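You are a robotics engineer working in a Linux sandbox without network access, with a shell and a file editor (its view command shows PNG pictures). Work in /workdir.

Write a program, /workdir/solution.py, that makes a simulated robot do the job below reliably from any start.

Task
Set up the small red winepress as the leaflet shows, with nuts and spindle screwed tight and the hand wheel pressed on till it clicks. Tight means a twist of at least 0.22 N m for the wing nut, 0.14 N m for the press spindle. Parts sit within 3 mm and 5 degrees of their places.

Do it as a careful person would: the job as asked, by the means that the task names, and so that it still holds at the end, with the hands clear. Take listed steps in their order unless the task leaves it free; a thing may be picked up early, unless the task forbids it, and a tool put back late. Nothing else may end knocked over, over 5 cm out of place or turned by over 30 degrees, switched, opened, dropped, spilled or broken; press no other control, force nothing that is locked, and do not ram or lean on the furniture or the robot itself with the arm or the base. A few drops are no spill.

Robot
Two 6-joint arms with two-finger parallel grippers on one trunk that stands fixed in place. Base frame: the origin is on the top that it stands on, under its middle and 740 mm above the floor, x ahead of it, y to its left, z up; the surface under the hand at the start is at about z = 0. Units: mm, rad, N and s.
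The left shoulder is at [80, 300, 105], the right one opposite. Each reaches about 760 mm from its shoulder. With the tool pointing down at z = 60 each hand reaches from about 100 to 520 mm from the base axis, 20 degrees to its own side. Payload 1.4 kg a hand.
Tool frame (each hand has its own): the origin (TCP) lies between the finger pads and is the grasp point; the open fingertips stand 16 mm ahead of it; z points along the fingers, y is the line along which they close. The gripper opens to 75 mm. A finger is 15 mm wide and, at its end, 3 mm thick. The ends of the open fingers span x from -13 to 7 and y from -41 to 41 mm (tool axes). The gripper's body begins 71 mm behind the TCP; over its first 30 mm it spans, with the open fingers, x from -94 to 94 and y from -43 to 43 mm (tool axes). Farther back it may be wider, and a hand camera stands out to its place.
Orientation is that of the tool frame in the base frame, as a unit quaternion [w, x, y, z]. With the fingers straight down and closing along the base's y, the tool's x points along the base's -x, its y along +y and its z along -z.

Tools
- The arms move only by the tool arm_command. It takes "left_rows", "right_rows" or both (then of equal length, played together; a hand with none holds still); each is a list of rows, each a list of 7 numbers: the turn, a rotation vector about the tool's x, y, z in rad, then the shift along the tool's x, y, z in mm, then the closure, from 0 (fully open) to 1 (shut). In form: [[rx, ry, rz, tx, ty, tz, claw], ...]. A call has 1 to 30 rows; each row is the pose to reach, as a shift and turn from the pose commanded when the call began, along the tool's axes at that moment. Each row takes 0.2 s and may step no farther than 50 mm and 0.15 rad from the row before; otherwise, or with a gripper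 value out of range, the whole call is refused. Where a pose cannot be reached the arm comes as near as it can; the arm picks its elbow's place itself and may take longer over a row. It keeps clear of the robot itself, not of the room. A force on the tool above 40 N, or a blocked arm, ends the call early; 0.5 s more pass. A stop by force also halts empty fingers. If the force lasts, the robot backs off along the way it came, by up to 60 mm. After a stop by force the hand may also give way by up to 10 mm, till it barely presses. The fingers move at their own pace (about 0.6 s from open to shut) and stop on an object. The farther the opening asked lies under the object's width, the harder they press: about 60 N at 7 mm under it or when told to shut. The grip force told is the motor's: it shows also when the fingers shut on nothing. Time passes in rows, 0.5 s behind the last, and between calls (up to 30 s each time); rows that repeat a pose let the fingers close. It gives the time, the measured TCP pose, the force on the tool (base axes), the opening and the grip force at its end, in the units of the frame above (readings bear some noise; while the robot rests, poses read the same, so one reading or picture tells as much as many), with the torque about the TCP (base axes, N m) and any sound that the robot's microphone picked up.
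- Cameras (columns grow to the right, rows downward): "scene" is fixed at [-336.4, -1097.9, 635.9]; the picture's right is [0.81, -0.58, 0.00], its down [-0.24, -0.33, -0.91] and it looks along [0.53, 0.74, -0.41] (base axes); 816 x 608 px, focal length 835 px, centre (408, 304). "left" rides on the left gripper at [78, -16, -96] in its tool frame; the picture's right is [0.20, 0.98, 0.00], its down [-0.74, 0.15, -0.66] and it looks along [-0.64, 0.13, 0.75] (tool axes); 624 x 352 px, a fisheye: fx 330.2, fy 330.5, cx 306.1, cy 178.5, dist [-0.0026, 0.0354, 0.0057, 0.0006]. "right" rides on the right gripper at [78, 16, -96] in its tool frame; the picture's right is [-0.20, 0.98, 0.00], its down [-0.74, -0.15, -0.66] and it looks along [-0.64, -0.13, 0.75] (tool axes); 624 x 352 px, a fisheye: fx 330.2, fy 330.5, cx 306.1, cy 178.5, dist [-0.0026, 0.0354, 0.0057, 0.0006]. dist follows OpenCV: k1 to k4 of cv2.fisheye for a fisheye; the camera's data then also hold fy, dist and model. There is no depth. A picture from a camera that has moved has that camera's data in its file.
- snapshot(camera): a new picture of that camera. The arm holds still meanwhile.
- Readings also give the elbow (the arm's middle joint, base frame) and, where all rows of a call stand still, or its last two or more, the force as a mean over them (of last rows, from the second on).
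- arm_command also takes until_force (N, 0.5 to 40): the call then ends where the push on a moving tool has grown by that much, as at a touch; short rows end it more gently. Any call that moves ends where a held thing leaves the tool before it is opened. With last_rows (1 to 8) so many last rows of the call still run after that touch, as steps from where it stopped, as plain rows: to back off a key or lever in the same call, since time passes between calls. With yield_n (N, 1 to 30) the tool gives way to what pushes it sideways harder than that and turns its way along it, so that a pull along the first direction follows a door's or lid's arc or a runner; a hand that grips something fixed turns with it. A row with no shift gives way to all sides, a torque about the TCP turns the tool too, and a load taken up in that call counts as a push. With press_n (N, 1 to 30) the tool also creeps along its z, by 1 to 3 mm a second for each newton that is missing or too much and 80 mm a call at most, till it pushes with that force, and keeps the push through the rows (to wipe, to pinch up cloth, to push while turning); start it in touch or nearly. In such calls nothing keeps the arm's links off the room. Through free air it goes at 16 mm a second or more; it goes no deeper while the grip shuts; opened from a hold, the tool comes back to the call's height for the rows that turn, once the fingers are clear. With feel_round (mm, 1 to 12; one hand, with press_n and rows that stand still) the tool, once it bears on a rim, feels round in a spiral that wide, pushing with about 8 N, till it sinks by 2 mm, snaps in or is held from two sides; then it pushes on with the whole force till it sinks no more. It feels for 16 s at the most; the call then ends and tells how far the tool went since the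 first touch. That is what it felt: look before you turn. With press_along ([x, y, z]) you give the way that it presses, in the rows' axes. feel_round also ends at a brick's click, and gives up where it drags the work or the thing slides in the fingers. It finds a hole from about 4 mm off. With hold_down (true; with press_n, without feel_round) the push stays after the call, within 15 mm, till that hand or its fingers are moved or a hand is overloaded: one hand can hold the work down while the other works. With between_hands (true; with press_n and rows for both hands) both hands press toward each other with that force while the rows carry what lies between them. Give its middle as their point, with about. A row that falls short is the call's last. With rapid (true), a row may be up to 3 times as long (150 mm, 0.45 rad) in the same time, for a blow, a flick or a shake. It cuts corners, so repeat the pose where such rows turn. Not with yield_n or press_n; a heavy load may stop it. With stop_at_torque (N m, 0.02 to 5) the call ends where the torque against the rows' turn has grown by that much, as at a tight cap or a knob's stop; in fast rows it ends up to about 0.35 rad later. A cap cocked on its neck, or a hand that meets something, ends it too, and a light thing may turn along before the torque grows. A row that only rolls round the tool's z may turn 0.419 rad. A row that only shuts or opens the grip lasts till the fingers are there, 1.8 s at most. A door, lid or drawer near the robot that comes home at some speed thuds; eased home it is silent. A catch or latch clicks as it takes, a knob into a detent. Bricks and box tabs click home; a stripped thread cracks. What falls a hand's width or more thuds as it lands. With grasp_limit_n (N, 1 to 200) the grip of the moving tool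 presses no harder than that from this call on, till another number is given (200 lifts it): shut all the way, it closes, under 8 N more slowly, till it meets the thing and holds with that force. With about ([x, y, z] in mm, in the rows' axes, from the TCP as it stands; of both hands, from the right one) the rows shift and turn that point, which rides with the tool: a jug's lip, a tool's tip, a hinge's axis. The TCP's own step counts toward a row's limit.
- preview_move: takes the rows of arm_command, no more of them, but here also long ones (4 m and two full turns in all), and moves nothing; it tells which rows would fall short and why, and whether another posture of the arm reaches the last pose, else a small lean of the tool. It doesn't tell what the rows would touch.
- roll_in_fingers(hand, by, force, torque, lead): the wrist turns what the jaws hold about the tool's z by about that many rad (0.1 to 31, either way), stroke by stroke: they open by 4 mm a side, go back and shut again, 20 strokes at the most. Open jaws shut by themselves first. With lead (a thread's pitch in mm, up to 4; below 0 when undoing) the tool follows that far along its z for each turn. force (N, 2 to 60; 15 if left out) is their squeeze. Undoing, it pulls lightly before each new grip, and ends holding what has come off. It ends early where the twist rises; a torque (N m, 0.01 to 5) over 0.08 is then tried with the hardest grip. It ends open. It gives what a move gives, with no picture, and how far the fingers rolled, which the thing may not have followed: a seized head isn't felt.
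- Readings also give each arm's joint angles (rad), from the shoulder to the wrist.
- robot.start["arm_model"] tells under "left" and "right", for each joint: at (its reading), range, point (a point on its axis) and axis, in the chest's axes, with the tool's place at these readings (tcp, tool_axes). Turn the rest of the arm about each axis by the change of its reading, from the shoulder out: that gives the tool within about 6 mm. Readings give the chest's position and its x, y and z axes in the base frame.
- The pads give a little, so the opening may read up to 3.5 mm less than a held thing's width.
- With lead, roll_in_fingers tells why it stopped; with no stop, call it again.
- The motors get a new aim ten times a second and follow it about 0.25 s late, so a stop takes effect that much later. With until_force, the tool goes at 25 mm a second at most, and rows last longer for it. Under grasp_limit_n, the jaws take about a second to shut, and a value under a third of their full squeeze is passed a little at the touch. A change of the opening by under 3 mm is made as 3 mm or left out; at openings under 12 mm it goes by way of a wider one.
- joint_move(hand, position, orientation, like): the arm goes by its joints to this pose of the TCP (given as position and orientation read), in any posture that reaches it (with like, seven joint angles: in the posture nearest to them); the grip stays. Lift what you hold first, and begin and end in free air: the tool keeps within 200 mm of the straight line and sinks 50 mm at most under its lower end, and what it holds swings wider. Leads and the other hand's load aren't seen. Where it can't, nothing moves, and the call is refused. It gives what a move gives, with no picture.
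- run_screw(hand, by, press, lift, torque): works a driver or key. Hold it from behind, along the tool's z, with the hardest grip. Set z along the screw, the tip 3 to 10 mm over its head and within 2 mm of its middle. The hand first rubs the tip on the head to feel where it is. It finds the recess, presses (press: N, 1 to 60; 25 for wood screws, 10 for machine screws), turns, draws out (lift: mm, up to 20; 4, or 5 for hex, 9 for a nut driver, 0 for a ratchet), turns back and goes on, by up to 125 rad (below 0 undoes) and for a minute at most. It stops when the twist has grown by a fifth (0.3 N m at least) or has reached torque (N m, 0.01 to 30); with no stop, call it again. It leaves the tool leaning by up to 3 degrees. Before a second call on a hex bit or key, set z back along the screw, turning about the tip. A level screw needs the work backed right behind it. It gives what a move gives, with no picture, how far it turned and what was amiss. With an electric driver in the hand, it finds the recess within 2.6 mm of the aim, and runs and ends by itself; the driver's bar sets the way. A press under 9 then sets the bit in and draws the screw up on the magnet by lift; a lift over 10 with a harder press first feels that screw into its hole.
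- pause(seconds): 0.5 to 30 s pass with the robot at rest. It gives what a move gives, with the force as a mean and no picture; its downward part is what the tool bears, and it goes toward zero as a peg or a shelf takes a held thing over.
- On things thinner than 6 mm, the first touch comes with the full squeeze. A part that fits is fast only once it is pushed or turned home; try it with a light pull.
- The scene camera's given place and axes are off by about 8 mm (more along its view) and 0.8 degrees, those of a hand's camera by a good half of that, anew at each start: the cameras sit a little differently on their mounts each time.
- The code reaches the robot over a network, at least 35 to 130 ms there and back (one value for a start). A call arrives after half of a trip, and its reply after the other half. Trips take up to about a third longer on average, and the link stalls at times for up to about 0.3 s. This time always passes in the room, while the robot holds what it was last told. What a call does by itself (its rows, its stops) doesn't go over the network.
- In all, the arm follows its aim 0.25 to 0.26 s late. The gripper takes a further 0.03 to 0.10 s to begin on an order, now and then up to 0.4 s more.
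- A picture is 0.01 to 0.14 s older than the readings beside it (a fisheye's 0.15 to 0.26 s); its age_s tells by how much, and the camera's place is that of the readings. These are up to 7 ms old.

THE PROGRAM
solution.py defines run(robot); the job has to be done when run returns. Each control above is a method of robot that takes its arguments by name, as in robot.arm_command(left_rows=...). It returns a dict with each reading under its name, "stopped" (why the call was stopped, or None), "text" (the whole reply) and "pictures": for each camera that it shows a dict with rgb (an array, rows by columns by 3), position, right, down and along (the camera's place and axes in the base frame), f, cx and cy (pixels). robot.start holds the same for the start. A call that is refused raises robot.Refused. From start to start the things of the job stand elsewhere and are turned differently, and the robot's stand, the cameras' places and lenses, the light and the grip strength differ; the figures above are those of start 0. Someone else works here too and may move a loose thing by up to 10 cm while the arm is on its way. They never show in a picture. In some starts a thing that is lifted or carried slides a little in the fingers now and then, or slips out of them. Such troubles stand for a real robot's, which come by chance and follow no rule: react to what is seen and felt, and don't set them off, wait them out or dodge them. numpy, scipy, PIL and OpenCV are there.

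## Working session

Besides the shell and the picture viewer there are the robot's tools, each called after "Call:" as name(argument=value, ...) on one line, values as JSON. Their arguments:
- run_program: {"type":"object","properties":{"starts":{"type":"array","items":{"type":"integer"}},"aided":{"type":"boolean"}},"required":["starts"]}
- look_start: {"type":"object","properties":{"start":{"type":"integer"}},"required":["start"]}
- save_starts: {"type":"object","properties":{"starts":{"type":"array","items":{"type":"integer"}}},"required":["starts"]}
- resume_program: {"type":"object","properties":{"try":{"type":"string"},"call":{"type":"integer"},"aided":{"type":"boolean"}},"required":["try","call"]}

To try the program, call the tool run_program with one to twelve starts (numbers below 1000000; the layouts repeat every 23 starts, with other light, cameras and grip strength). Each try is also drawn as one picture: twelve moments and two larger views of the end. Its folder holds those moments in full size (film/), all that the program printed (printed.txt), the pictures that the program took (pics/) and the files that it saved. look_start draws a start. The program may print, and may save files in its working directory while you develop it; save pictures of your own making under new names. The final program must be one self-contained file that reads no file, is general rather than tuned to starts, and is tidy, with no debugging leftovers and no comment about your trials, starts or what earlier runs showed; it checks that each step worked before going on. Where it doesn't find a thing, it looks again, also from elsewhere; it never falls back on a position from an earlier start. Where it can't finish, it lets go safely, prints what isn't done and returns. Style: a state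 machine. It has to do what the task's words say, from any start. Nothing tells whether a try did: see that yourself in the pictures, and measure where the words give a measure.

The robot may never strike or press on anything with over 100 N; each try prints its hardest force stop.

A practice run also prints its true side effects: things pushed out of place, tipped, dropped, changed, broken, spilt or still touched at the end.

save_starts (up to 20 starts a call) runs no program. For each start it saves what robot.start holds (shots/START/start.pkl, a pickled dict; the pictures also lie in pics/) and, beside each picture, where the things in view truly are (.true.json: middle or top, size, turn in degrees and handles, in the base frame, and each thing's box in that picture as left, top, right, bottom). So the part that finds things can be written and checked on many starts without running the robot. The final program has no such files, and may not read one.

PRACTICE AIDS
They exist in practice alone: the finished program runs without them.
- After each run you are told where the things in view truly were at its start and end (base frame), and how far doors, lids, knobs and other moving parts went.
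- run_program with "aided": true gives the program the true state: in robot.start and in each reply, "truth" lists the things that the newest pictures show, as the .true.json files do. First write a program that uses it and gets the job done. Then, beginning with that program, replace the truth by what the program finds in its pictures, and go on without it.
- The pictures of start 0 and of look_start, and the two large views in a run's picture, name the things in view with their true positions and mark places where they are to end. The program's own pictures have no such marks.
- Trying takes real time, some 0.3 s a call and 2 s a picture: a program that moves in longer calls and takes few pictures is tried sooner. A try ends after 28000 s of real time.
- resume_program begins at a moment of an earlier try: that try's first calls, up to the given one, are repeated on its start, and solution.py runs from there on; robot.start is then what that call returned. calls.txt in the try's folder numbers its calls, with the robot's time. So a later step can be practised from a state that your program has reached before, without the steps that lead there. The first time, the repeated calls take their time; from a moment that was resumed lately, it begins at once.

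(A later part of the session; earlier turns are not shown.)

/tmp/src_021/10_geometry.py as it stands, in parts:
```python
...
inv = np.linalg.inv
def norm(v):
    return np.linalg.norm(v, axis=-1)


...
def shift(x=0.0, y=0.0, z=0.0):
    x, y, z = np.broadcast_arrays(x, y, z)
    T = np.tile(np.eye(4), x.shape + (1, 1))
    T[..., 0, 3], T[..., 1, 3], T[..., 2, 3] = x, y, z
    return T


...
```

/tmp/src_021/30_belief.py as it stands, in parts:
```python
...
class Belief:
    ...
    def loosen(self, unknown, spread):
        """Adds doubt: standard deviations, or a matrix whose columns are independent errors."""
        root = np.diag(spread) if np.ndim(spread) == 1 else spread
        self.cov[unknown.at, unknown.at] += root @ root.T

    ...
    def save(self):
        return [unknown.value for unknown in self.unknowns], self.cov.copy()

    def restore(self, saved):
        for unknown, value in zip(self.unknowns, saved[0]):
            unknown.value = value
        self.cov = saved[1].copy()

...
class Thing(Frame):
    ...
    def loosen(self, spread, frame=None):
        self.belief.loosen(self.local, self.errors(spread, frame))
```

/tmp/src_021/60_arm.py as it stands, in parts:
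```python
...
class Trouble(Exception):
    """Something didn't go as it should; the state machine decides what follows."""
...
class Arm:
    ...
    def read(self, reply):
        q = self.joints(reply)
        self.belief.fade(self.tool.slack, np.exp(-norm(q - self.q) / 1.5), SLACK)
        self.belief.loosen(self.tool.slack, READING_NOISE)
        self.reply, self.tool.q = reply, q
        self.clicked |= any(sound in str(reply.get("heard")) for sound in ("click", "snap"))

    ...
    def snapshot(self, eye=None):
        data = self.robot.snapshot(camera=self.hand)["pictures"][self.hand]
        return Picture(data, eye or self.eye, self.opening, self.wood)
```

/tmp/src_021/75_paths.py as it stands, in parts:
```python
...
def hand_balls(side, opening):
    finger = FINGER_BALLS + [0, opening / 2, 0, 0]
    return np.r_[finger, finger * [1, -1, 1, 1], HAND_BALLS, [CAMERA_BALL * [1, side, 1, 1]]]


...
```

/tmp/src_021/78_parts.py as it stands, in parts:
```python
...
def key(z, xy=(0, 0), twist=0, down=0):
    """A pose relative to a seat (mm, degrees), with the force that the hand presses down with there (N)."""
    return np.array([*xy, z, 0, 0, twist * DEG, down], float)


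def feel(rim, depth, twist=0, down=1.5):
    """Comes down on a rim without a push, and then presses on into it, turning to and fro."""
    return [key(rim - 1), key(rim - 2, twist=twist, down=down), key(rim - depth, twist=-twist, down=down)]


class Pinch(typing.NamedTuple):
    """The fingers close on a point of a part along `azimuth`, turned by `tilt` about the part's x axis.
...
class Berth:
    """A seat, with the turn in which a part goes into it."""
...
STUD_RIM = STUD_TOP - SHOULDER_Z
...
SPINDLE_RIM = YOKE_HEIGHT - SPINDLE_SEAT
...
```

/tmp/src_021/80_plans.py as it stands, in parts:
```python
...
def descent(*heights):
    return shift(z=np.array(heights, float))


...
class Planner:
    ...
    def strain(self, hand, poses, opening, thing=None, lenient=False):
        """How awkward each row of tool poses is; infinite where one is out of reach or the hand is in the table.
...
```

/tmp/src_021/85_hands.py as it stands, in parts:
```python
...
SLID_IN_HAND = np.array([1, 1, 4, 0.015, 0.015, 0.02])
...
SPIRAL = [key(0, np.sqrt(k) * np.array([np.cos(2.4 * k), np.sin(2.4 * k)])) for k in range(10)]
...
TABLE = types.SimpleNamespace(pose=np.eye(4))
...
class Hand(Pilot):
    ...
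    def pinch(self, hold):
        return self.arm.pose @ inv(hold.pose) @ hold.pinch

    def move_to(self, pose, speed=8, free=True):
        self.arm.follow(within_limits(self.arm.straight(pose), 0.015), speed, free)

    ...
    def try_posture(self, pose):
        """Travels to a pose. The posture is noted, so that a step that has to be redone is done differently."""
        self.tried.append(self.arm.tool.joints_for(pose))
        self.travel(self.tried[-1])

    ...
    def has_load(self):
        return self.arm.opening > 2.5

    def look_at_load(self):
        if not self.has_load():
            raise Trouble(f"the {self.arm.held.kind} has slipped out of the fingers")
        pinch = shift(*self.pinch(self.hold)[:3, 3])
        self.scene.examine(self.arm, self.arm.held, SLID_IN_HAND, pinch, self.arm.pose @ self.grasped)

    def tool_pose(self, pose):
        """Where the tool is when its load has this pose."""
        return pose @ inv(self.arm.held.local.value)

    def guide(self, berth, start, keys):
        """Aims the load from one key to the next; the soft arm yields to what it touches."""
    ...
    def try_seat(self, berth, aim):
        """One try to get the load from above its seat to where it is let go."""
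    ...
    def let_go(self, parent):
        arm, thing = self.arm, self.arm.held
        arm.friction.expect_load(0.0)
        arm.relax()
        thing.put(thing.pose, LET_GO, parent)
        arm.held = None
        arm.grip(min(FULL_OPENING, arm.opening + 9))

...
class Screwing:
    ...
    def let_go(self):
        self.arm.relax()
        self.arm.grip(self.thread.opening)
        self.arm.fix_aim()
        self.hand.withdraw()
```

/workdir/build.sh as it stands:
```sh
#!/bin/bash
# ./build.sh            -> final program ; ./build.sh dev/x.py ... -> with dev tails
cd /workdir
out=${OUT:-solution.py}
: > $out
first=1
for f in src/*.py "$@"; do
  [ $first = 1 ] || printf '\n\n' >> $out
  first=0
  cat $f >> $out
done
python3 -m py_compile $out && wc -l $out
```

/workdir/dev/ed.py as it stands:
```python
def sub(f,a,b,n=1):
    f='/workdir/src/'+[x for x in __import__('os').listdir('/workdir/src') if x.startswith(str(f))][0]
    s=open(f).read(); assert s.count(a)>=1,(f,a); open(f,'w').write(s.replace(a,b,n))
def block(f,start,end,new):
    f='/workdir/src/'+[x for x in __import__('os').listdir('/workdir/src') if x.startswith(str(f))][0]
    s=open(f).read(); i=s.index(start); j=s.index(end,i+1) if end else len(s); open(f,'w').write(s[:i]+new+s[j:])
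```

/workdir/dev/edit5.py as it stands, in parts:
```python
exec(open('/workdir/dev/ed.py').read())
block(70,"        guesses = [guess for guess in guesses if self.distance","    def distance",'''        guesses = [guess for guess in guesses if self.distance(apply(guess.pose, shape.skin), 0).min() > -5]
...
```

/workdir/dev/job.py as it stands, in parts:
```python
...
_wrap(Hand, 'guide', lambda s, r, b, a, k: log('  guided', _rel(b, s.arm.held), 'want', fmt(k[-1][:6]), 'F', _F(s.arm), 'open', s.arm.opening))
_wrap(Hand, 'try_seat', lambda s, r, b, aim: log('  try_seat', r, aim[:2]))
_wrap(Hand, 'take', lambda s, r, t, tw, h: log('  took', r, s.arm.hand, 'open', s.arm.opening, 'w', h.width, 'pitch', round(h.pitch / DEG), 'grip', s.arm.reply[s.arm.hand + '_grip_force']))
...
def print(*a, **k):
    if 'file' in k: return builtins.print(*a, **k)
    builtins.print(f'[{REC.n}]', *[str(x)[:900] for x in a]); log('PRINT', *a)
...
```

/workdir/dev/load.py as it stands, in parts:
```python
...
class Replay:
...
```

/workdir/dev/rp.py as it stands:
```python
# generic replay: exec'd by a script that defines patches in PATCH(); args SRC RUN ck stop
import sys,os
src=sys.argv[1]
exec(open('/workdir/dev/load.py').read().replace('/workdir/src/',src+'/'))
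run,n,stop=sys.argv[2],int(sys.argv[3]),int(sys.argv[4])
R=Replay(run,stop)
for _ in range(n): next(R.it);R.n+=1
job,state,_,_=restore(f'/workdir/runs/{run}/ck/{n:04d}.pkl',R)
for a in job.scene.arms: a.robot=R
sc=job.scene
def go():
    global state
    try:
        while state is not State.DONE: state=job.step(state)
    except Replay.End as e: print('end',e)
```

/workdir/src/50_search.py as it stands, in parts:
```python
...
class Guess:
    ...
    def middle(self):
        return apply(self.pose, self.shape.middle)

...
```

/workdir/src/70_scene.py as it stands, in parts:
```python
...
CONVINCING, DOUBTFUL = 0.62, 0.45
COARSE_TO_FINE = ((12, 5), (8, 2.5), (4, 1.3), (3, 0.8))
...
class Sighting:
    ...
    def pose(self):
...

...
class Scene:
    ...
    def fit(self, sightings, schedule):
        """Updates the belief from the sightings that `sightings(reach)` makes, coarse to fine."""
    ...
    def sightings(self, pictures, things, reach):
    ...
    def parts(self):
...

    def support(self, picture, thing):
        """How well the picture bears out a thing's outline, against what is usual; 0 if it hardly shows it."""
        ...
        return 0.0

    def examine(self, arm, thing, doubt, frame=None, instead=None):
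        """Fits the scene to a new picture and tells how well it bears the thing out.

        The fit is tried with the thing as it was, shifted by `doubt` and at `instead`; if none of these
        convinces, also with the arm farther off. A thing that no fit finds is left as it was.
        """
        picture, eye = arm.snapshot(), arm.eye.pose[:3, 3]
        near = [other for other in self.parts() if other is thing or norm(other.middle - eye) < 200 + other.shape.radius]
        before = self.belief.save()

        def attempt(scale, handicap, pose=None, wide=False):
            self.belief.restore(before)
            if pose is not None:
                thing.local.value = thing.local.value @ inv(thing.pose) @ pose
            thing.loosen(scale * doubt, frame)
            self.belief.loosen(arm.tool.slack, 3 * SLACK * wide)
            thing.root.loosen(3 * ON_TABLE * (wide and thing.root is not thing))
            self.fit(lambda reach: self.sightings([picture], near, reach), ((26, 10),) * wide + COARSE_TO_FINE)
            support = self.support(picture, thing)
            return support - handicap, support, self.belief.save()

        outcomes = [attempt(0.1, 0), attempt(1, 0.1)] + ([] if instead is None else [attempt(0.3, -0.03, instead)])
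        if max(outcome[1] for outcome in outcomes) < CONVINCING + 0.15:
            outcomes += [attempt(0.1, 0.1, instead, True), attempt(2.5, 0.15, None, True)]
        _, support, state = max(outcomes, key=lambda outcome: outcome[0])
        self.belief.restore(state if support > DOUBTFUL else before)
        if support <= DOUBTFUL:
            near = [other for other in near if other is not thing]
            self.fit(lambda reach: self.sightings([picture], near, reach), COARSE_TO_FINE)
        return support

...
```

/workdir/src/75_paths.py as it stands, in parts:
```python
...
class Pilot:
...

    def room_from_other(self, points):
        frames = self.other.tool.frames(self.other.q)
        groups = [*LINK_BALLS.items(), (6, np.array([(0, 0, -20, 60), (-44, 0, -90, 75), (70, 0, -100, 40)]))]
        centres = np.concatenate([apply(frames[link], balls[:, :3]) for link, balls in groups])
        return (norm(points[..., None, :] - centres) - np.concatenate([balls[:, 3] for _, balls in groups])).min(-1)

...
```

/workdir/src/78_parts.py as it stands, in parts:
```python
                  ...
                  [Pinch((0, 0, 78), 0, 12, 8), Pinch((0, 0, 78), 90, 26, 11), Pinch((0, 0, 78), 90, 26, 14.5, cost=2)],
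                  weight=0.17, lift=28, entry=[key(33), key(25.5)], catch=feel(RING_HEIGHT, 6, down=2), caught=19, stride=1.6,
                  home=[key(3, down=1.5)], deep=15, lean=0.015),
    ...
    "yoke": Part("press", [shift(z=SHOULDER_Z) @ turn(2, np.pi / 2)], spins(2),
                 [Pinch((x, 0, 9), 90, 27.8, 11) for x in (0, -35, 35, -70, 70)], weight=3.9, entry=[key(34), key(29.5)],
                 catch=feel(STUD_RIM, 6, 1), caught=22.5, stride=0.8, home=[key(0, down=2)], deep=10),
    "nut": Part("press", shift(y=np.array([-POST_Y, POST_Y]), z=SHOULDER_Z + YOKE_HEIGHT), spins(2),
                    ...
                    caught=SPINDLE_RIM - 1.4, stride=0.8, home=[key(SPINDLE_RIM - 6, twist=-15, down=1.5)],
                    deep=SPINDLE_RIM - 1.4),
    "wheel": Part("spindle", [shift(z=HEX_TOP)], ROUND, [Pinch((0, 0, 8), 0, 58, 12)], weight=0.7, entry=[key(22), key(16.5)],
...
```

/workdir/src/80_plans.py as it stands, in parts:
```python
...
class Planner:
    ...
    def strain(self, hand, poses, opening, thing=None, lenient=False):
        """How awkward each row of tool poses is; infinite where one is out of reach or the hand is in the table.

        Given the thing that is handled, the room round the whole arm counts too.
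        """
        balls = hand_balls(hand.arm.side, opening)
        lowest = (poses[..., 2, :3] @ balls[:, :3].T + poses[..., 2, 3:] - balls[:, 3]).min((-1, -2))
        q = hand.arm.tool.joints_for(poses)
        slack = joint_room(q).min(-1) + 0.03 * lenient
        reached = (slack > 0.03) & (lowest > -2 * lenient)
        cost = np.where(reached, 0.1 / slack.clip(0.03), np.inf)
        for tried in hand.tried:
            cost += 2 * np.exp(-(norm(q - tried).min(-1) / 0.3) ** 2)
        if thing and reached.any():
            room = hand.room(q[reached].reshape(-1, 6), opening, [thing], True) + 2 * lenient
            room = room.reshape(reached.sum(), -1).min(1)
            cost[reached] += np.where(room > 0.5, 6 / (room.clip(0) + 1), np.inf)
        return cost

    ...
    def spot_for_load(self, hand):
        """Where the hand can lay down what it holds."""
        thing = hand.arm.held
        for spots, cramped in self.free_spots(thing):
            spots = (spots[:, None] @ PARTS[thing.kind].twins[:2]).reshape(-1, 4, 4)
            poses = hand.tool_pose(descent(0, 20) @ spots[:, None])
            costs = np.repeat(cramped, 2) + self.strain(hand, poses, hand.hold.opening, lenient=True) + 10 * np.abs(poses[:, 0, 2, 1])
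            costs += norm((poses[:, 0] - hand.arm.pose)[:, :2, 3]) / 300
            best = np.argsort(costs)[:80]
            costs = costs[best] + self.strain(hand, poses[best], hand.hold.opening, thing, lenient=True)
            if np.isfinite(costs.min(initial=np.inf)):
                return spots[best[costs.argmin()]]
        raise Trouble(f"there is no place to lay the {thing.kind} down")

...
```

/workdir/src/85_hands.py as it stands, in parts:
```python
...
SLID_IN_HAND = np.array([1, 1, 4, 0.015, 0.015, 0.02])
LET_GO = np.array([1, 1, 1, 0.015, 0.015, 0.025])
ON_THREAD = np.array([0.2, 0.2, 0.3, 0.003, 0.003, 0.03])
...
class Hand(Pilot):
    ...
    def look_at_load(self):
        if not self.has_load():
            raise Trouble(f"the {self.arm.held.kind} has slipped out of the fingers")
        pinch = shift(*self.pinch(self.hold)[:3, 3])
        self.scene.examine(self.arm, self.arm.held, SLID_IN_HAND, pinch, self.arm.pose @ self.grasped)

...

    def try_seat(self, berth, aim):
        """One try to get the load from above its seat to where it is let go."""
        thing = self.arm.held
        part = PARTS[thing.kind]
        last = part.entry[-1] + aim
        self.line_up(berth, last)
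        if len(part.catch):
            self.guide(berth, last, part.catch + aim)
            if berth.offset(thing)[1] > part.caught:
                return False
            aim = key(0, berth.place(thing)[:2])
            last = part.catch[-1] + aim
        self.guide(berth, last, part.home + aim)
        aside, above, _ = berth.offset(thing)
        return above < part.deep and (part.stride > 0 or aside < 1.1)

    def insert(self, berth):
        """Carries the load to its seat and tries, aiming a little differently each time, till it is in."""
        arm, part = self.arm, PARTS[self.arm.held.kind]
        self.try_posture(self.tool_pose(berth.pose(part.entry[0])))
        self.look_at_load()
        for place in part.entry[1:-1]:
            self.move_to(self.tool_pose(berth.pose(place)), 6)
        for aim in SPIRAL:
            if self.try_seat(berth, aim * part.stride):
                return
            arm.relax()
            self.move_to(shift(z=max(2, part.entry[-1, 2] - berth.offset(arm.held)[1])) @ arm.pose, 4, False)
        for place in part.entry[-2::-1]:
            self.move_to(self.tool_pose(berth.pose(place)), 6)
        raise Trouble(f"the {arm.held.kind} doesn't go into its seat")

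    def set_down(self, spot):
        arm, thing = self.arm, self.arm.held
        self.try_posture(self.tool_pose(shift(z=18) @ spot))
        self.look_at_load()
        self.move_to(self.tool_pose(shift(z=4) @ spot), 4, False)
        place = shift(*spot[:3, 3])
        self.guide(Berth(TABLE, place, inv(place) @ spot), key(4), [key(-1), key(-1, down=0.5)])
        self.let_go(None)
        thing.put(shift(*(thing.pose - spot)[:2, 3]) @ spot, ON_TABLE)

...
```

```bash
cd /workdir; grep -n "INSERT spindle" -A60 runs/021_start10/dev.txt | grep -E "guided|try_seat|INSERT|PRINT" | cut -c1-150 | head -50; for r in runs/02[01]_start* runs/01[89]_start*; do grep -A14 "INSERT spindle" $r/dev.txt | grep -E "guided" | head -2 | awk -v r=$r '{printf "%s %s %s %s | ", r,$3,$4,$5} END{if(NR)print ""}'; done
```

```text
479:[833] INSERT spindle t 2116 real 3603 cpu 236
483-[843]   guided (1.0 0.6 16.0 | 0.5 -0.3 -3.6) want (0.0 0.0 12.3 | 0.0 0.0 -4.0) F [ 0.2 -0.1  0.8] open 29.0
484-[843]   try_seat False [0. 0.]
487-[852]   guided (0.5 -0.4 15.5 | 0.2 -0.5 -3.4) want (-0.6 0.5 12.3 | 0.0 0.0 -4.0) F [-1.3 -1.1  0.7] open 29.0
488-[853]   guided (0.9 0.3 16.1 | 0.4 -0.4 -14.1) want (0.5 -0.4 11.3 | 0.0 0.0 -15.0) F [-0.9 -0.5 -1. ] open 29.0
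489-[853]   try_seat False [-0.59  0.54]
492-[862]   guided (0.2 -0.1 15.6 | 0.5 -0.2 -3.6) want (0.1 -1.1 12.3 | 0.0 0.0 -4.0) F [0.3 0.5 1.2] open 29.0
493-[863]   guided (1.4 0.4 16.1 | 0.6 -0.4 -14.3) want (0.2 -0.1 11.3 | 0.0 0.0 -15.0) F [-0.1 -0.4  0. ] open 29.0
494-[863]   try_seat False [ 0.1  -1.13]
497-[872]   guided (0.4 -0.1 16.4 | 0.4 0.2 -3.7) want (0.8 1.1 12.3 | 0.0 0.0 -4.0) F [-2.   0.3  0.3] open 28.8
498-[872]   try_seat False [0.84 1.1 ]
501-[881]   guided (0.9 -0.7 16.0 | 0.4 -0.3 -4.0) want (-1.6 -0.3 12.3 | 0.0 0.0 -4.0) F [0.  0.2 1.1] open 28.8
502-[881]   try_seat False [-1.58 -0.28]
505-[890]   guided (0.6 -0.1 16.9 | 0.5 -0.2 -3.3) want (1.5 -1.0 12.3 | 0.0 0.0 -4.0) F [1.6 1.6 0.4] open 28.8
506-[890]   try_seat False [ 1.51 -0.96]
509-[899]   guided (0.3 -0.1 16.4 | 0.0 -0.1 -3.5) want (-0.5 1.9 12.3 | 0.0 0.0 -4.0) F [-1.5 -0.7 -2.2] open 28.5
510-[899]   try_seat False [-0.51  1.89]
513-[908]   guided (-0.1 -0.8 16.9 | 0.7 0.0 -3.8) want (-1.0 -1.9 12.3 | 0.0 0.0 -4.0) F [ 1.  -0.1 -1.7] open 28.3
514-[908]   try_seat False [-0.98 -1.88]
516-[913] PRINT INSERT: the right arm is held back
518:[914] INSERT spindle t 2384 real 4060 cpu 246
522-[922]   guided (1.5 0.2 17.1 | 0.6 -0.2 -3.7) want (0.0 0.0 12.3 | 0.0 0.0 -4.0) F [-1.1 -0.2  1.5] open 27.6
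523-[922]   try_seat False [0. 0.]
526-[931]   guided (0.7 -1.5 17.6 | 0.2 -0.7 -3.0) want (-0.6 0.5 12.3 | 0.0 0.0 -4.0) F [-3.8  1.8  1.9] open 25.5
527-[931]   try_seat False [-0.59  0.54]
530-[940]   guided (0.7 -0.8 17.5 | 0.4 -0.6 -3.3) want (0.1 -1.1 12.3 | 0.0 0.0 -4.0) F [0.2 0.4 0.9] open 25.5
531-[940]   try_seat False [ 0.1  -1.13]
534-[949]   guided (0.9 -0.6 17.7 | 0.1 -0.3 -3.2) want (0.8 1.1 12.3 | 0.0 0.0 -4.0) F [-1.8  1.5  3.4] open 25.3
535-[949]   try_seat False [0.84 1.1 ]
538-[958]   guided (0.8 -0.2 21.9 | 1.2 -0.5 -3.8) want (-1.6 -0.3 12.3 | 0.0 0.0 -4.0) F [-1.  -0.2  1.6] open 25.1
539-[958]   try_seat False [-1.58 -0.28]
542-[967]   guided (1.8 -1.0 16.9 | 0.1 -0.6 -3.0) want (1.5 -1.0 12.3 | 0.0 0.0 -4.0) F [ 0.2  0.8 -0.1] open 25.1
543-[967]   try_seat False [ 1.51 -0.96]
546-[976]   guided (1.1 -0.9 16.3 | -0.2 -0.6 -3.2) want (-0.5 1.9 12.3 | 0.0 0.0 -4.0) F [-2.3  0.6  0.3] open 25.1
547-[976]   try_seat False [-0.51  1.89]
550-[985]   guided (1.8 -0.4 16.7 | 0.4 -1.0 -3.5) want (-1.0 -1.9 12.3 | 0.0 0.0 -4.0) F [ 1.2  0.3 -0.1] open 25.1
551-[985]   try_seat False [-0.98 -1.88]
554-[994]   guided (1.8 3.3 20.0 | 1.7 0.1 -3.8) want (2.1 0.8 12.3 | 0.0 0.0 -4.0) F [-0.1  0.2  1. ] open 25.1
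555-[994]   try_seat False [2.13 0.78]
558-[1003]   guided (-1.0 2.8 21.1 | 1.5 -0.1 -3.8) want (-2.2 0.9 12.3 | 0.0 0.0 -4.0) F [-0.2  0.   1.8] open 25.1
559-[1003]   try_seat False [-2.22  0.92]
560-[1006] PRINT INSERT: the spindle doesn't go into its seat
563-[1007] PRINT SET_DOWN: there is no place to lay the spindle down
565:[1008] INSERT spindle t 2679 real 4564 cpu 257
569-[1015]   guided (0.3 -0.4 17.0 | 0.3 -0.4 -3.3) want (0.0 0.0 12.3 | 0.0 0.0 -4.0) F [-0.4 -0.1  1.9] open 25.1
570-[1015]   try_seat False [0. 0.]
573-[1024]   guided (0.4 -0.1 17.2 | 0.3 -0.5 -3.5) want (-0.6 0.5 12.3 | 0.0 0.0 -4.0) F [-1.7  0.9  2. ] open 25.1
574-[1024]   try_seat False [-0.59  0.54]
577-[1033]   guided (-0.4 -0.2 17.2 | 0.5 0.0 -3.6) want (0.1 -1.1 12.3 | 0.0 0.0 -4.0) F [0.6 0.8 0.8] open 25.3
578-[1033]   try_seat False [ 0.1  -1.13]
runs/021_start10 (1.0 0.6 16.0 | runs/021_start10 (0.5 -0.4 15.5 | 
runs/021_start12 (-1.0 2.0 14.7 | runs/021_start12 (-0.5 2.9 14.8 | 
runs/021_start15 (1.6 1.4 1.8 | runs/021_start15 (1.6 0.1 16.5 | 
runs/021_start16 (1.2 -1.1 14.1 | runs/021_start16 (0.2 -2.1 13.6 | 
runs/021_start17 (0.5 0.3 13.8 | runs/021_start17 (-0.3 0.1 14.1 | 
runs/021_start2 (-1.6 -0.9 14.7 | runs/021_start2 (-1.0 0.1 15.3 | 
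runs/021_start4 (1.0 -1.6 14.1 | runs/021_start4 (0.5 -2.2 15.4 | 
runs/021_start8 (0.7 -1.0 14.5 | runs/021_start8 (-0.2 -1.3 14.4 | 
runs/018_start0 (-0.2 0.5 13.4 | runs/018_start0 (-0.4 1.2 14.2 | 
runs/018_start1 (-0.2 0.6 14.5 | runs/018_start1 (0.6 -0.3 14.7 | 
runs/018_start13 (-0.2 -1.4 16.4 | runs/018_start13 (-1.0 -1.4 13.9 | 
runs/018_start21 (-1.9 0.9 15.1 | runs/018_start21 (-1.6 1.0 15.3 | 
runs/018_start3 (1.0 -0.8 15.0 | runs/018_start3 (0.4 -1.5 15.1 | 
runs/018_start7 (-0.4 -0.7 13.8 | runs/018_start7 (-0.2 -0.3 14.4 | 
runs/018_start9 (0.8 0.1 14.7 | runs/018_start9 (0.6 -0.2 14.8 | 
```

```bash
cd /workdir; cat dev/load.py dev/z17.py dev/rec.py dev/keep.py; cat src/50_search.py
```

```text
import glob, pickle, sys, time
for _f in sorted(glob.glob('/workdir/src/*.py')): exec(compile(open(_f).read(), _f, 'exec'))
np.set_printoptions(precision=2, suppress=True, linewidth=200)
def readlog(run):
    run = '/workdir/runs/' + run
    with open(run + '/log.pkl', 'rb') as f:
        while True:
            try: n, k, r = pickle.load(f)
            except Exception: return
            if isinstance(r, dict):
                for p in (r.get('pictures') or {}).values(): p['rgb'] = cv2.imdecode(p['rgb'], 1)
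            yield n, k, r
def crop(im, cx, cy, w, h, z, lab='', gain=1.0):
    M = np.float32([[z, 0, -(cx - w / 2) * z + (z - 1) / 2], [0, z, -(cy - h / 2) * z + (z - 1) / 2]])
    o = cv2.warpAffine(im, M, (int(w * z), int(h * z)), flags=cv2.INTER_CUBIC)
    if gain != 1: o = (255 * (o / 255.) ** (1 / gain)).astype(np.uint8)
    o = np.ascontiguousarray(o[..., ::-1]); cv2.putText(o, str(lab), (3, 16), 0, .55, (0, 255, 255), 2); return o
def grid(ims, cols, out='/workdir/v/a.png', scale=1):
    h = max(i.shape[0] for i in ims); w = max(i.shape[1] for i in ims); rows = -(-len(ims) // cols); S = np.zeros((rows * h, cols * w, 3), np.uint8)
    for k, i in enumerate(ims): r, c = divmod(k, cols); S[r * h:r * h + i.shape[0], c * w:c * w + i.shape[1]] = i
    cv2.imwrite(out, S if scale == 1 else cv2.resize(S, None, fx=scale, fy=scale, interpolation=cv2.INTER_AREA))
class Replay:
    class Refused(Exception): pass
    class End(BaseException): pass
    def __init__(s, run, stop=1e9):
        s.it = readlog(run); s.start = next(s.it)[2]; s.truth = {}; s.n = 0; s.stop = stop; s.note(s.start)
    def note(s, r):
        for t in r.get('truth') or []: s.truth[(t['name'].split()[-1], *t['centre'][:2])] = t
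    def __getattr__(s, name):
        if name.startswith('__'): raise AttributeError(name)
        def call(**k):
            s.n += 1
            n, k0, r = next(s.it, (None,) * 3)
            if n != name or s.n > s.stop: raise s.End(f'call {s.n}: {name} vs {n}')
            if isinstance(r, str): raise s.Refused(r)
            s.note(r); return r
        return call
def draw(pic, items, z=2, gain=1.2, box=None, lab=''):
    x0, y0, w, h = box or (0, 0, *pic.size); im = crop(pic.rgb, x0 + w / 2, y0 + h / 2, w, h, z, lab, gain)
    for i, (sh, T) in enumerate(items):
        P, *_ = outline(sh, T, 5 / z / 330); P = apply(T, P); P = P[pic.inside(pic.project(P))]
        for j, (o, U) in enumerate(items):
            if j != i: P = P[~hidden(P, apply(U, o.triangles))]
        for u, v in (pic.project(P) - [x0, y0] + .5) * z - .5: cv2.rectangle(im, (int(u), int(v)), (int(u) + 1, int(v) + (z > 2)), (0, 255, 0), -1)
    return im
def items(sc, pic):
    into = inv(pic.eye.pose); M = inv(pic.eye.local.value)
    return [(t.shape, into @ t.pose) for t in sc.things if t.known] + [(FINGERS[s], M @ shift(y=s * pic.opening / 2)) for s in (1, -1)]
exec(open('/workdir/dev/keep.py').read())
# true height against the model's at each first line-up
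import sys,re; sys.path.insert(0,'/workdir/dev')
from truths import *
Z=dict(beaker=27,ring=67,stave=101,parcel=79,hoop=141,plunger=130,yoke=173,nut=191,spindle=203);S={}
for run in sys.argv[1:]:
    L=load(run);dev=open(f'/workdir/runs/{run}/dev.txt').read().split('\n');kind=None;ex=[]
    for l in dev:
        if ' INSERT ' in l: kind=l.split()[2];ex=[]
        if 'examine' in l: ex.append(l)
        if ' lined ' in l and kind in Z:
            i=int(l[1:l.index(']')]);z=float(l.split()[4]);r=L[i][2] if 'left_position' in L[i][2] else L[i-1][2]
            T=[t['centre'][2]-Z[kind] for t in r.get('truth',[]) if kind in t['name']]
            if T:
                T=[t for t in T if t!=0] or T
                e=min(T,key=lambda t:abs(t-z))-z;S.setdefault(kind,[]).append(e)
                if abs(e)>2.4: print(run,i,kind,f'{e:.1f}',[x.split()[4]+' '+x.split()[8] for x in ex])
            kind=None
for k,v in S.items(): print(k,len(v),np.median(v).round(1),np.percentile(v,[5,25,75,95]).round(1))
import pickle, time, os, sys
np.set_printoptions(precision=2, suppress=True, linewidth=200)
class Recorder:
    def __init__(s, robot):
        s.r = robot; s.start = robot.start; s.Refused = robot.Refused; s.n = 0; s.truths = []; globals()['REC'] = s; s.f = open('log.pkl', 'wb'); s.put('start', {}, robot.start); s.wait = 0
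    def put(s, name, k, r):
        if isinstance(r, dict) and r.get('pictures'):
            r = {**r, 'pictures': {c: {**p, 'rgb': cv2.imencode('.png', p['rgb'], [cv2.IMWRITE_PNG_COMPRESSION, 1])[1]} for c, p in r['pictures'].items()}}
        pickle.dump((name, k, r), s.f); s.f.flush()
    def __getattr__(s, name):
        def call(**k):
            s.n += 1; t = time.time()
            try: r = getattr(s.r, name)(**k)
            except s.Refused as e:
                s.put(name, k, str(e)); print('REFUSED', name, e); raise
            s.wait += time.time() - t
            s.put(name, k, r)
            if r.get('truth'): s.truths = s.truths[-5:] + [r['truth']]
            if r.get('stopped'): print('STOPPED', s.n, name, r['stopped'])
            return r
        return call
import pickle, io
def _names():
    g = globals(); m = {id(v): ('g', k) for k, v in g.items() if isinstance(v, (type, Shape))}
    m.update({id(v): ('s', k) for k, v in SHAPES.items()})
    m.update({id(v): ('p', k) for k, v in g.get('PARTS', {}).items()}); return m
def save(obj, path):
    m = _names()
    class P(pickle.Pickler):
        def persistent_id(s, o):
            if type(o).__name__ in ('Recorder', 'Replay', 'Fake') : return ('r', 0)
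            return m.get(id(o))
    with open(path, 'wb') as f: P(f).dump(obj)
def restore(path, robot=None):
    class U(pickle.Unpickler):
        def persistent_load(s, p): return robot if p[0] == 'r' else {'g': globals(), 's': SHAPES, 'p': globals().get('PARTS')}[p[0]][p[1]]
    with open(path, 'rb') as f: return U(f).load()
# ---------------------------------------------------------------------------
# Finding the table and the things on it
# ---------------------------------------------------------------------------

AREA = np.array([[20.0, -760.0], [780.0, 860.0]])
CELL = 2.0
LYING = turn(0, np.pi / 2)
LYING_NUT = shift(z=8.4) @ LYING @ shift(z=-11)
TIPPED_NUT = shift(z=7.2) @ turn(0, 122 * DEG) @ shift(z=-11)

# The ways in which a thing can rest on the table, the usual one first, each with the turn after which
# it looks the same.
RESTS = {
    "press": [(np.eye(4), 2 * np.pi)],
    "ring": [(np.eye(4), np.pi / 4)],
    "hoop": [(np.eye(4), np.pi / 4)],
    "yoke": [(np.eye(4), np.pi)],
    "rack": [(np.eye(4), 2 * np.pi)],
    "block": [(np.eye(4), np.pi / 2)],
    "beaker": [(np.eye(4), 0)],
    "parcel": [(np.eye(4), 0)],
    "plunger": [(np.eye(4), 0)],
    "wheel": [(np.eye(4), 0)],
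    "nut": [(LYING_NUT, 2 * np.pi), (np.eye(4), np.pi), (TIPPED_NUT, 2 * np.pi),
            (LYING_NUT @ turn(2, 20 * DEG), 2 * np.pi), (LYING_NUT @ turn(2, -20 * DEG), 2 * np.pi)],
    "spindle": [(shift(z=11.5) @ turn(0, 83 * DEG) @ shift(z=-39), 2 * np.pi)],
    "stave": [(np.eye(4), np.pi), (shift(z=6) @ turn(1, np.pi / 2) @ shift(z=-45), 2 * np.pi),
              (shift(z=13) @ LYING @ shift(z=-45), 2 * np.pi)],
}

# The ways to lay a thing down, the best first. A nut that is laid with its wings level rolls over.
STEADY_RESTS = RESTS | {"nut": RESTS["nut"][1:]}

# Redness, yellowness and brightness against the table's wood, and how much they vary.
RED, BLACK, OAK = (0.8, -0.3, -0.5), (-0.29, -0.5, -0.72), (0.12, 0.2, -0.35)
TINTS = {
    "press": ((0.25, -0.05, -0.5), (0.3, 0.2, 0.4)), "hoop": (RED, (0.35, 0.25, 0.4)), "yoke": (RED, (0.35, 0.25, 0.4)),
    "ring": (BLACK, (0.15, 0.2, 0.3)), "wheel": (BLACK, (0.15, 0.2, 0.3)),
    "rack": (OAK, (0.12, 0.2, 0.3)), "plunger": (OAK, (0.12, 0.2, 0.3)), "stave": ((0.11, 0.23, -0.05), (0.06, 0.1, 0.25)),
    "block": ((-0.03, 0, 0), (0.1, 0.15, 0.2)), "parcel": ((-0.06, -0.03, 0.02), (0.08, 0.12, 0.12)),
    "beaker": ((-0.14, -0.24, -0.2), (0.12, 0.15, 0.2)), "nut": ((-0.03, 0.4, -0.1), (0.12, 0.18, 0.3)),
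    "spindle": ((-0.22, -0.42, -0.25), (0.1, 0.16, 0.3)),
}


def tint_misfit(kind, tint, channels=3):
    usual, spread = TINTS[kind]
    return (((tint - usual) / spread)[..., :channels] ** 2).sum(-1)


def level_grid(low, high, step):
    x, y = (np.arange(a, b, step) for a, b in zip(low, high))
    return np.stack(np.broadcast_arrays(x[:, None], y[None], 0.0), -1)


def table_plane(pictures):
    """The frame of the nearly level plane on which the pictures' textures agree best."""
    tile, heights = 10, span(40, 2)
    grid = level_grid((60, -700), (710, 800), 5)
    total, squares = np.zeros((2, len(heights)) + grid.shape[:2], np.float32)
    for picture in pictures:
        grey = np.float32(picture.rgb).sum(2)
        fine = cv2.GaussianBlur(grey, (0, 0), 1.0) - cv2.GaussianBlur(grey, (0, 0), 2.5)
        fine *= picture.open_pixels() / np.sqrt(cv2.GaussianBlur(fine ** 2, (0, 0), 5) + 9)
        into = inv(picture.eye.pose)
        under, level, over = (picture.project(apply(into, grid + z * UP)) for z in (-40, 0, 40))
        for k, u in enumerate(heights / 40):
            texture = sample(fine, level + u * (over - under) / 2 + u * u * ((over + under) / 2 - level))
            total[k] += texture
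            squares[k] += texture ** 2
    rows, columns = np.array(grid.shape[:2]) // tile
    match = (total ** 2 - squares).reshape(len(heights), rows, tile, columns, tile).mean((2, 4))
    match = np.arcsinh(match.reshape(len(heights), -1))
    middles = grid.reshape(rows, tile, columns, tile, 3).mean((1, 3)).reshape(-1, 3) - [350, 0, -1]
    plane = np.zeros(3)
    for steps in ((0.005, 0.003, 2), (0.001, 0.0006, 0.4)):
        planes = plane + lattice(span(12, 1), span(12, 1), span(12, 1)) * steps
        index = (planes @ middles.T - heights[0]) / 2
        scores = sum(np.interp(at, np.arange(len(heights)), m) for at, m in zip(index.T, match.T))
        plane = planes[scores.argmax()]
    return motion([350, 0, plane[2], plane[1], -plane[0], 0]) @ shift(x=-350)


def find_leaflet(points):
    """The pose of the leaning sheet on which the most features lie."""
    points = points[(points[:, 2] > 15) & (points[:, 0] < AREA[1, 0] - 40)]
    best, pose = 40, None
    for yaw in span(15, 0.5) * DEG:
        sheet = apply(inv(turn(2, yaw) @ LEAFLET_LEAN), points)
        for level in sheet[:40 * (len(sheet) // 40):len(sheet) // 40 or 1, 2]:
            across = np.sort(sheet[np.abs(sheet[:, 2] - level) < 2.5, 1])
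            ends = np.searchsorted(across, across + 410)
            first = (ends - np.arange(len(ends))).argmax()
            if ends[first] - first > best:
                best, middle = ends[first] - first, np.percentile(across[first:ends[first]], [0.5, 99.5]).mean()
                pose = turn(2, yaw) @ shift(level / LEAFLET_LEAN[0, 2], middle)
    return pose


class Bench:
    """The bare wood. Past its rim other things may stand, the taller the farther out."""

    def __init__(self, top):
        wood = np.uint8((np.abs(top.paint[..., :2]) < [0.22, 0.24]).all(-1))
        gains, cells = cv2.morphologyEx(wood, cv2.MORPH_OPEN, np.ones((9, 9))).ravel() - 0.3, top.grid.reshape(-1, 3)
        self.inward, self.rim = np.array([[1.0, 0]]), AREA[0, :1]
        for side in (90, -90, 180):
            normals = turn(2, (side + span(6, 0.5)) * DEG)[:, :2, 0]
            levels = (np.int32((cells[:, :2] @ normal + 1000) / CELL) for normal in normals)
            cut_off = np.cumsum([np.bincount(level, gains * (self.inset(cells) > 0), 1000) for level in levels], 1)
            k, level = np.unravel_index(cut_off.argmin(), cut_off.shape)
            self.inward, self.rim = np.r_[self.inward, [normals[k]]], np.r_[self.rim, (level + 1) * CELL - 1000]
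        self.gaps = CELL * cv2.distanceTransform(cv2.medianBlur(wood, 7), cv2.DIST_L2, 3)

    def bare(self, points):
        """How far points are from anything that isn't the colour of wood."""
        cells = ((points[..., :2] - AREA[0]) / CELL).astype(int).clip(0, np.array(self.gaps.shape) - 1)
        return self.gaps[cells[..., 0], cells[..., 1]]

    def take_in(self, points):
        """Moves the rim out past points at which a part was found."""
        self.rim = np.minimum(self.rim, (points[:, :2] @ self.inward.T).min(0))

    def inset(self, points):
        return (points[..., :2] @ self.inward.T - self.rim).min(-1)

    def height(self, points):
        return np.clip(-0.6 * (self.inset(points) + 15), 0, 130)


class TopView:
    """The pictures laid onto level planes, on which level edges keep their true shape."""

    MARGIN = 90

    def __init__(self, pictures, area):
        self.pictures, self.low = pictures, area[0]
        self.grid = level_grid(*area, CELL)
        self.masks = [picture.open_pixels() for picture in pictures]
        self.slices, self.paint = {}, self.tints(10)

    def layers(self, z):
        """Per picture: the window of cells that it shows, their colours and their weights."""
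        for picture, mask in zip(self.pictures, self.masks):
            eye = picture.eye.pose
            into = inv(eye)
            coarse = self.grid[::8, ::8] + z * UP
            quality = ((eye[2, 3] - z) / norm(coarse - eye[:3, 3])).clip(0, 1)
            cells = np.argwhere((sample(mask, picture.project(apply(into, coarse))) > 0) & (quality > 0.5))
            if not len(cells):
                continue
            window = tuple(slice(max(0, 8 * a - 8), 8 * b + 9) for a, b in zip(cells.min(0), cells.max(0)))
            points = self.grid[window] + z * UP
            uv = picture.project(apply(into, points))
            steep = ((eye[2, 3] - z) / norm(points - eye[:3, 3]) - 0.5).clip(0, 1)
            blur = max(0.3, 0.35 * CELL * picture.focal[0] / max(eye[2, 3] - z, 60))
            colours = sample(cv2.GaussianBlur(picture.rgb, (0, 0), blur), uv)
            yield picture, window, colours, np.float32(2 * steep * sample(mask, uv))

    def edges(self, z):
        if z not in self.slices:
            total = np.zeros((8,) + self.grid.shape[:2], np.float32)
            weights = np.full(self.grid.shape[:2], 0.1, np.float32)
            for _, window, colours, weight in self.layers(z):
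                gx, gy, noise = colour_gradients(colours)
                for k, edge in enumerate(edge_maps(gy, gx, noise)):
                    total[k][window] += weight * edge
                weights[window] += weight
            spread = [cv2.GaussianBlur(cv2.dilate(edge / weights, np.ones((2, 2))), (0, 0), 0.7) for edge in total]
            self.slices[z] = [np.pad(np.int8(100 * (edge - cv2.blur(edge, (15, 15)))), self.MARGIN)
                              for edge in spread]
        return self.slices[z]

    def tints(self, z):
        """Each cell's tint against the wood; far from any tint where no picture shows the cell."""
        total = np.zeros(self.grid.shape[:2] + (4,), np.float32) + [0.01, 0.01, 0.01, 1e-3]
        for picture, window, colours, weight in self.layers(z):
            total[window] += np.dstack([picture.against_wood(tints(colours)) * weight[..., None], weight])
        return np.float32(total[..., :3] / total[..., 3:])

    def candidates(self, kind, shape, rest, period, allowed, count):
        """The poses at which the shape's outline from above and its colour fit best."""
        far = turn(0, np.pi) @ shift(z=-3000) @ rest
        points, tangents, _ = outline(shape, far, 2 / 3000)
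        chosen = np.linspace(0, len(points) - 1, min(len(points), 70)).astype(int)
        points, tangents = apply(rest, points[chosen]), tangents[chosen] @ rest[:3, :3].T
        levels = np.array([6, 11, 16, 22, 26, 33, 39, 48, 60, 66, 96, 167, 192])
        levels = levels[np.abs(points[:, 2:] - levels).argmin(1)]
        rows, columns = self.grid.shape[:2]
        skin = apply(rest, shape.skin[::8])
        paint = np.exp(-tint_misfit(kind, self.paint, 2) / 2) * 20 * len(points) / len(skin)
        paint = np.pad(np.int16(paint), self.MARGIN)
        best, best_yaw = np.zeros((rows, columns), np.int16), np.zeros((rows, columns), np.float32)
        for yaw in np.linspace(0, period, int(period * norm(points[:, :2]).mean() / 2.5) + 2)[:-1]:
            score = np.zeros((rows, columns), np.int16)
            cells = np.rint(apply(turn(2, yaw), points)[:, :2] / CELL).astype(int) + self.MARGIN
            for (i, j), k, z in zip(cells, normal_index(apply(turn(2, yaw), tangents)), levels):
                score += self.edges(z)[k][i:i + rows, j:j + columns]
            for i, j in np.rint(apply(turn(2, yaw), skin)[:, :2] / CELL).astype(int) + self.MARGIN:
                score += paint[i:i + rows, j:j + columns]
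            best_yaw[score > best] = yaw
            np.maximum(best, score, out=best)
        poses, best = [], best * allowed
        for _ in range(count):
            i, j = np.unravel_index(best.argmax(), best.shape)
            poses.append(shift(*self.grid[i, j] - [1, 1, 0]) @ turn(2, best_yaw[i, j]) @ rest)
            best[max(0, i - 6):i + 7, max(0, j - 6):j + 7] = 0
        return poses


class Guess:
    """A shape at a pose on the table, fitted to the pictures that show it best and judged by all that show it."""

    def __init__(self, kind, shape, pose, pictures):
        self.kind, self.shape, self.pose = kind, shape, pose
        self.into = {picture: inv(picture.eye.pose) for picture in pictures}
        best = pictures = [edges.picture for edges in self.outlines(pictures, 1)]
        for reach, blur in ((6, 2.5), (4, 1.2), (3, 0.8)):
            found = [edges for edges in self.outlines(best, reach) if edges.share > 0.4]
            found = sorted(found, key=lambda edges: -edges.count)[:5]
            best = [edges.picture for edges in found]
            for _ in range(3 if found else 0):
                self.slide(found, blur)
        found, self.support, self.tint = self.outlines(pictures, 3), 0.0, np.zeros(3)
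        if best and found:
            blur = 0.7 + shape.radius / 220
            agreement = np.concatenate([edges.agreement(self.seen_in(edges.picture), blur) for edges in found])
            self.support = agreement.sum() / (len(agreement) + 10)
            self.tint = np.median([self.tint_in(picture) for picture in best], 0)

    @property
    def middle(self):
        return apply(self.pose, self.shape.middle)

    @property
    def merit(self):
        return self.support - 0.02 * tint_misfit(self.kind, self.tint)

    def seen_in(self, picture):
        return self.into[picture] @ self.pose

    def outlines(self, pictures, reach):
        found = (Edges(picture, self.shape, self.seen_in(picture), [picture.gripper], reach) for picture in pictures)
        return [edges for edges in found if edges.count > 8]

    def slide(self, found, blur):
        frame = shift(*self.middle)
        ways = adjoint(inv(self.pose) @ frame)[:, [0, 1, 5]]
        H, g = map(sum, zip(*(edges.pull(self.seen_in(edges.picture), blur) for edges in found)))
        step = np.linalg.solve(ways.T @ H @ ways + np.diag([0.05, 0.05, 30]), ways.T @ g)
        self.pose = frame @ shift(*step[:2]) @ turn(2, step[2]) @ inv(frame) @ self.pose

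    def tint_in(self, picture):
        T, ring = self.seen_in(picture), polygon(self.shape.radius + 8, 0, 40, self.middle[:2])
        own, around = (picture.tints_at(points[picture.shows(points, [apply(T, self.shape.triangles), picture.gripper])])
                       for points in (apply(T, self.shape.skin), apply(self.into[picture], ring)))
        if not len(own) or not len(around):
            return np.zeros(3)
        return np.r_[picture.against_wood(np.median(own, 0))[:2], np.median(own[:, 2]) - np.median(around[:, 2])]
```

```bash
cd /workdir; cat > /tmp/e1.py <<'EOF'
exec(open('/workdir/dev/ed.py').read())
# 1 spindle allowance
sub(85,'''    def try_seat(self, berth, aim):
        """One try to get the load from above its seat to where it is let go."""''','''    def try_seat(self, berth, aim, allowance):
        """One try to get the load from above its seat to where it is let go; its height may read high by `allowance`."""''')
sub(85,"> part.caught:\n                return False","> part.caught + allowance:\n                return False")
sub(85,'''        for aim in SPIRAL:
            if self.try_seat(berth, aim * part.stride):''','''        for tries, aim in enumerate(SPIRAL):
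            if self.try_seat(berth, aim * part.stride, min(0.3 * tries, 1.2)):''')
sub(78,"deep=SPINDLE_RIM - 1.4)","deep=SPINDLE_RIM - 0.3)")
# 2 stave
sub(78,"caught=19,","caught=17,")
# 3 yoke
sub(78,"[Pinch((x, 0, 9), 90, 27.8, 11) for x in (0, -35, 35, -70, 70)], weight=3.9, entry=[key(34), key(29.5)],\n                 catch=feel(STUD_RIM, 6, 1), caught=22.5, stride=0.8, home=[key(0, down=2)], deep=10),",
 "[Pinch((x, 0, 9), 90, 27.8, 11, cost=6 * (abs(x) > 50)) for x in (0, -35, 35, -70, 70)], weight=3.9,\n                 entry=[key(34), key(29.5)], catch=feel(STUD_RIM, 6, 1), caught=22.5, stride=0.8, home=[key(0, down=2)], deep=10),")
# 4 laying down
sub(75,'''    def room_from_other(self, points):''','''    def dip(self, poses, opening):
        """How far the hand reaches below the table's top in some tool poses."""
        balls = hand_balls(self.arm.side, opening)
        return (balls[:, 3] - poses[..., 2, :3] @ balls[:, :3].T - poses[..., 2, 3:]).max(-1)

    def room_from_other(self, points):''')
sub(80,'''        balls = hand_balls(hand.arm.side, opening)
        lowest = (poses[..., 2, :3] @ balls[:, :3].T + poses[..., 2, 3:] - balls[:, 3]).min((-1, -2))
        q = hand''','''        q = hand''')
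sub(80,"(lowest > -2 * lenient)","(hand.dip(poses, opening).max(-1) < 2 * lenient)")
block(80,'''            poses = hand.tool_pose(descent(0, 20) @ spots[:, None])''','''            best = np.argsort(costs)[:80]''','''            falls = hand.fall(spots)
            poses = hand.tool_pose(descent(0, 20) @ (shift(z=falls) @ spots)[:, None])
            costs = np.repeat(cramped, 2) + self.strain(hand, poses, hand.hold.opening, lenient=True) + 10 * np.abs(poses[:, 0, 2, 1])
            costs += norm((poses[:, 0] - hand.arm.pose)[:, :2, 3]) / 300 + falls / 2
''')
block(85,'''    def set_down(self, spot):''','''        self.let_go(None)''','''    def fall(self, spots):
        """How far above some spots on the table the load has to be let go, because the hand is in the way."""
        return (self.dip(self.tool_pose(spots), self.hold.opening) - 1).clip(0, 20)

    def set_down(self, spot):
        thing, over = self.arm.held, shift(z=self.fall(spot)) @ spot
        self.try_posture(self.tool_pose(shift(z=18) @ over))
        self.look_at_load()
        self.move_to(self.tool_pose(shift(z=4) @ over), 4, False)
        place = shift(*over[:3, 3])
        self.guide(Berth(TABLE, place, inv(place) @ over), key(4), [key(-1), key(-1, down=0.5)])
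''')
# 5 slides
sub(70,'''    def examine(self, arm, thing, doubt, frame=None, instead=None):''','''    def examine(self, arm, thing, doubt, frame=None, instead=None, slides=()):''')
sub(70,'''        The fit is tried with the thing as it was, shifted by `doubt` and at `instead`; if none of these
        convinces, also with the arm farther off. A thing that no fit finds is left as it was.''','''        The fit is tried with the thing as it was, shifted by `doubt`, at `instead` and lower by each of the `slides`;
        if none of these convinces, also with the arm farther off. A thing that no fit finds is left as it was.''')
sub(70,'''        before = self.belief.save()

        def attempt''','''        before, slid = self.belief.save(), [shift(z=-slide) @ thing.pose for slide in slides]

        def attempt''')
sub(70,'''        if max(outcome[1] for outcome in outcomes) < CONVINCING + 0.15:''','''        outcomes += [attempt(0.5, 0.07, pose) for pose in slid]
        if max(outcome[1] for outcome in outcomes) < CONVINCING + 0.15:''')
sub(85,"SLID_IN_HAND, pinch, self.arm.pose @ self.grasped)","SLID_IN_HAND, pinch, self.arm.pose @ self.grasped, SLIDES)")
sub(85,"LET_GO = np.array","SLIDES = (5, 10, 15, 20)\nLET_GO = np.array")
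EOF
python3 /tmp/e1.py; sed -i "s/lambda s, r, b, aim: log('  try_seat'/lambda s, r, b, aim, al: log('  try_seat'/" dev/job.py; OUT=/tmp/x.py ./build.sh
cat > dev/z18.py <<'EOF'
# replay with the old code; at each look_at_load try the slide hypotheses aside and print their supports
exec(open('/workdir/dev/rp.py').read())
ZS=dict(beaker=27,ring=67,stave=101,parcel=79,hoop=141,plunger=130,yoke=173,nut=191,spindle=203)
def look(s):
    if not s.has_load(): raise Trouble('slipped')
    arm=s.arm; thing=arm.held; pinch=shift(*s.pinch(s.hold)[:3,3]); pic=arm.snapshot(); eye=arm.eye.pose[:3,3]
    near=[o for o in sc.parts() if o is thing or norm(o.middle-eye)<200+o.shape.radius]
    before=sc.belief.save(); p0=thing.pose; l0=thing.local.value; out=[]
    for d in (5,10,15,20):
        sc.belief.restore(before); thing.local.value=thing.local.value@inv(thing.pose)@shift(z=-d)@p0; thing.loosen(0.5*SLID_IN_HAND,pinch)
        sc.fit(lambda reach: sc.sightings([pic],near,reach),COARSE_TO_FINE); out.append((sc.support(pic,thing),(arm.pose@thing.local.value-arm.pose@l0)[2,3]))
    sc.belief.restore(before)
    arm.snapshot=lambda: pic
    try: sup=sc.examine(arm,thing,SLID_IN_HAND,pinch,arm.pose@s.grasped)
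    finally: del arm.snapshot
    dz=(arm.pose@thing.local.value-arm.pose@l0)[2,3]; b=max(out)
    tr=[t['centre'][2]-thing.middle[2] for t in R.last if thing.kind in t['name'] and norm(np.array(t['centre'])-thing.middle)<30]
    print(run,R.n,thing.kind,f'old {sup:.2f} {dz:.1f} new {b[0]:.2f} {b[1]:.1f}','WIN' if b[0]-0.07>sup else '','DIFF' if abs(b[1]-dz)>2 else '', 'true-model',np.round(min(tr,key=abs),1) if tr else None,flush=True)
Hand.look_at_load=look
_note=Replay.note
def note(s,r):
    if r.get('truth'): s.last=r['truth']
Replay.note=note; R.last=[]
go()
EOF
export OMP_NUM_THREADS=1 OPENBLAS_NUM_THREADS=1; ls runs/021_start8/ck | head -3; (time timeout 550 python3 dev/z18.py /tmp/src_021 021_start8 $((10#$(ls runs/021_start8/ck | head -1 | cut -c1-4))) 2000 > /tmp/s8.txt 2>&1) & (timeout 550 python3 dev/z18.py /tmp/src_021 021_start5 $((10#$(ls runs/021_start5/ck | head -1 | cut -c1-4))) 2000 > /tmp/s5.txt 2>&1); wait; wc -l /tmp/s8.txt /tmp/s5.txt; grep -h -E "WIN|end|Error" /tmp/s8.txt /tmp/s5.txt
```

```text
2648 /tmp/x.py
0046.pkl
0091.pkl
0115.pkl
  71 /tmp/s8.txt
  51 /tmp/s5.txt
 122 total
021_start8 347 stave old 0.96 -2.7 new 1.04 -18.5 WIN DIFF true-model -17.6
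021_start8 349 stave old 0.85 3.6 new 1.01 -18.3 WIN DIFF true-model -21.5
021_start8 353 stave old 0.90 -0.3 new 1.07 -22.0 WIN DIFF true-model -20.4
021_start8 355 stave old 0.87 -1.7 new 1.09 -21.6 WIN DIFF true-model -18.9
021_start5 154 stave old 0.48 -0.1 new 0.58 -7.8 WIN DIFF true-model -7.6
021_start5 156 stave old 0.91 0.8 new 1.09 -7.8 WIN DIFF true-model -8.5
021_start5 158 stave old 0.93 0.4 new 1.08 -10.1 WIN DIFF true-model -9.3
real	3m49.376s
user	3m45.372s
sys	0m1.401s
```

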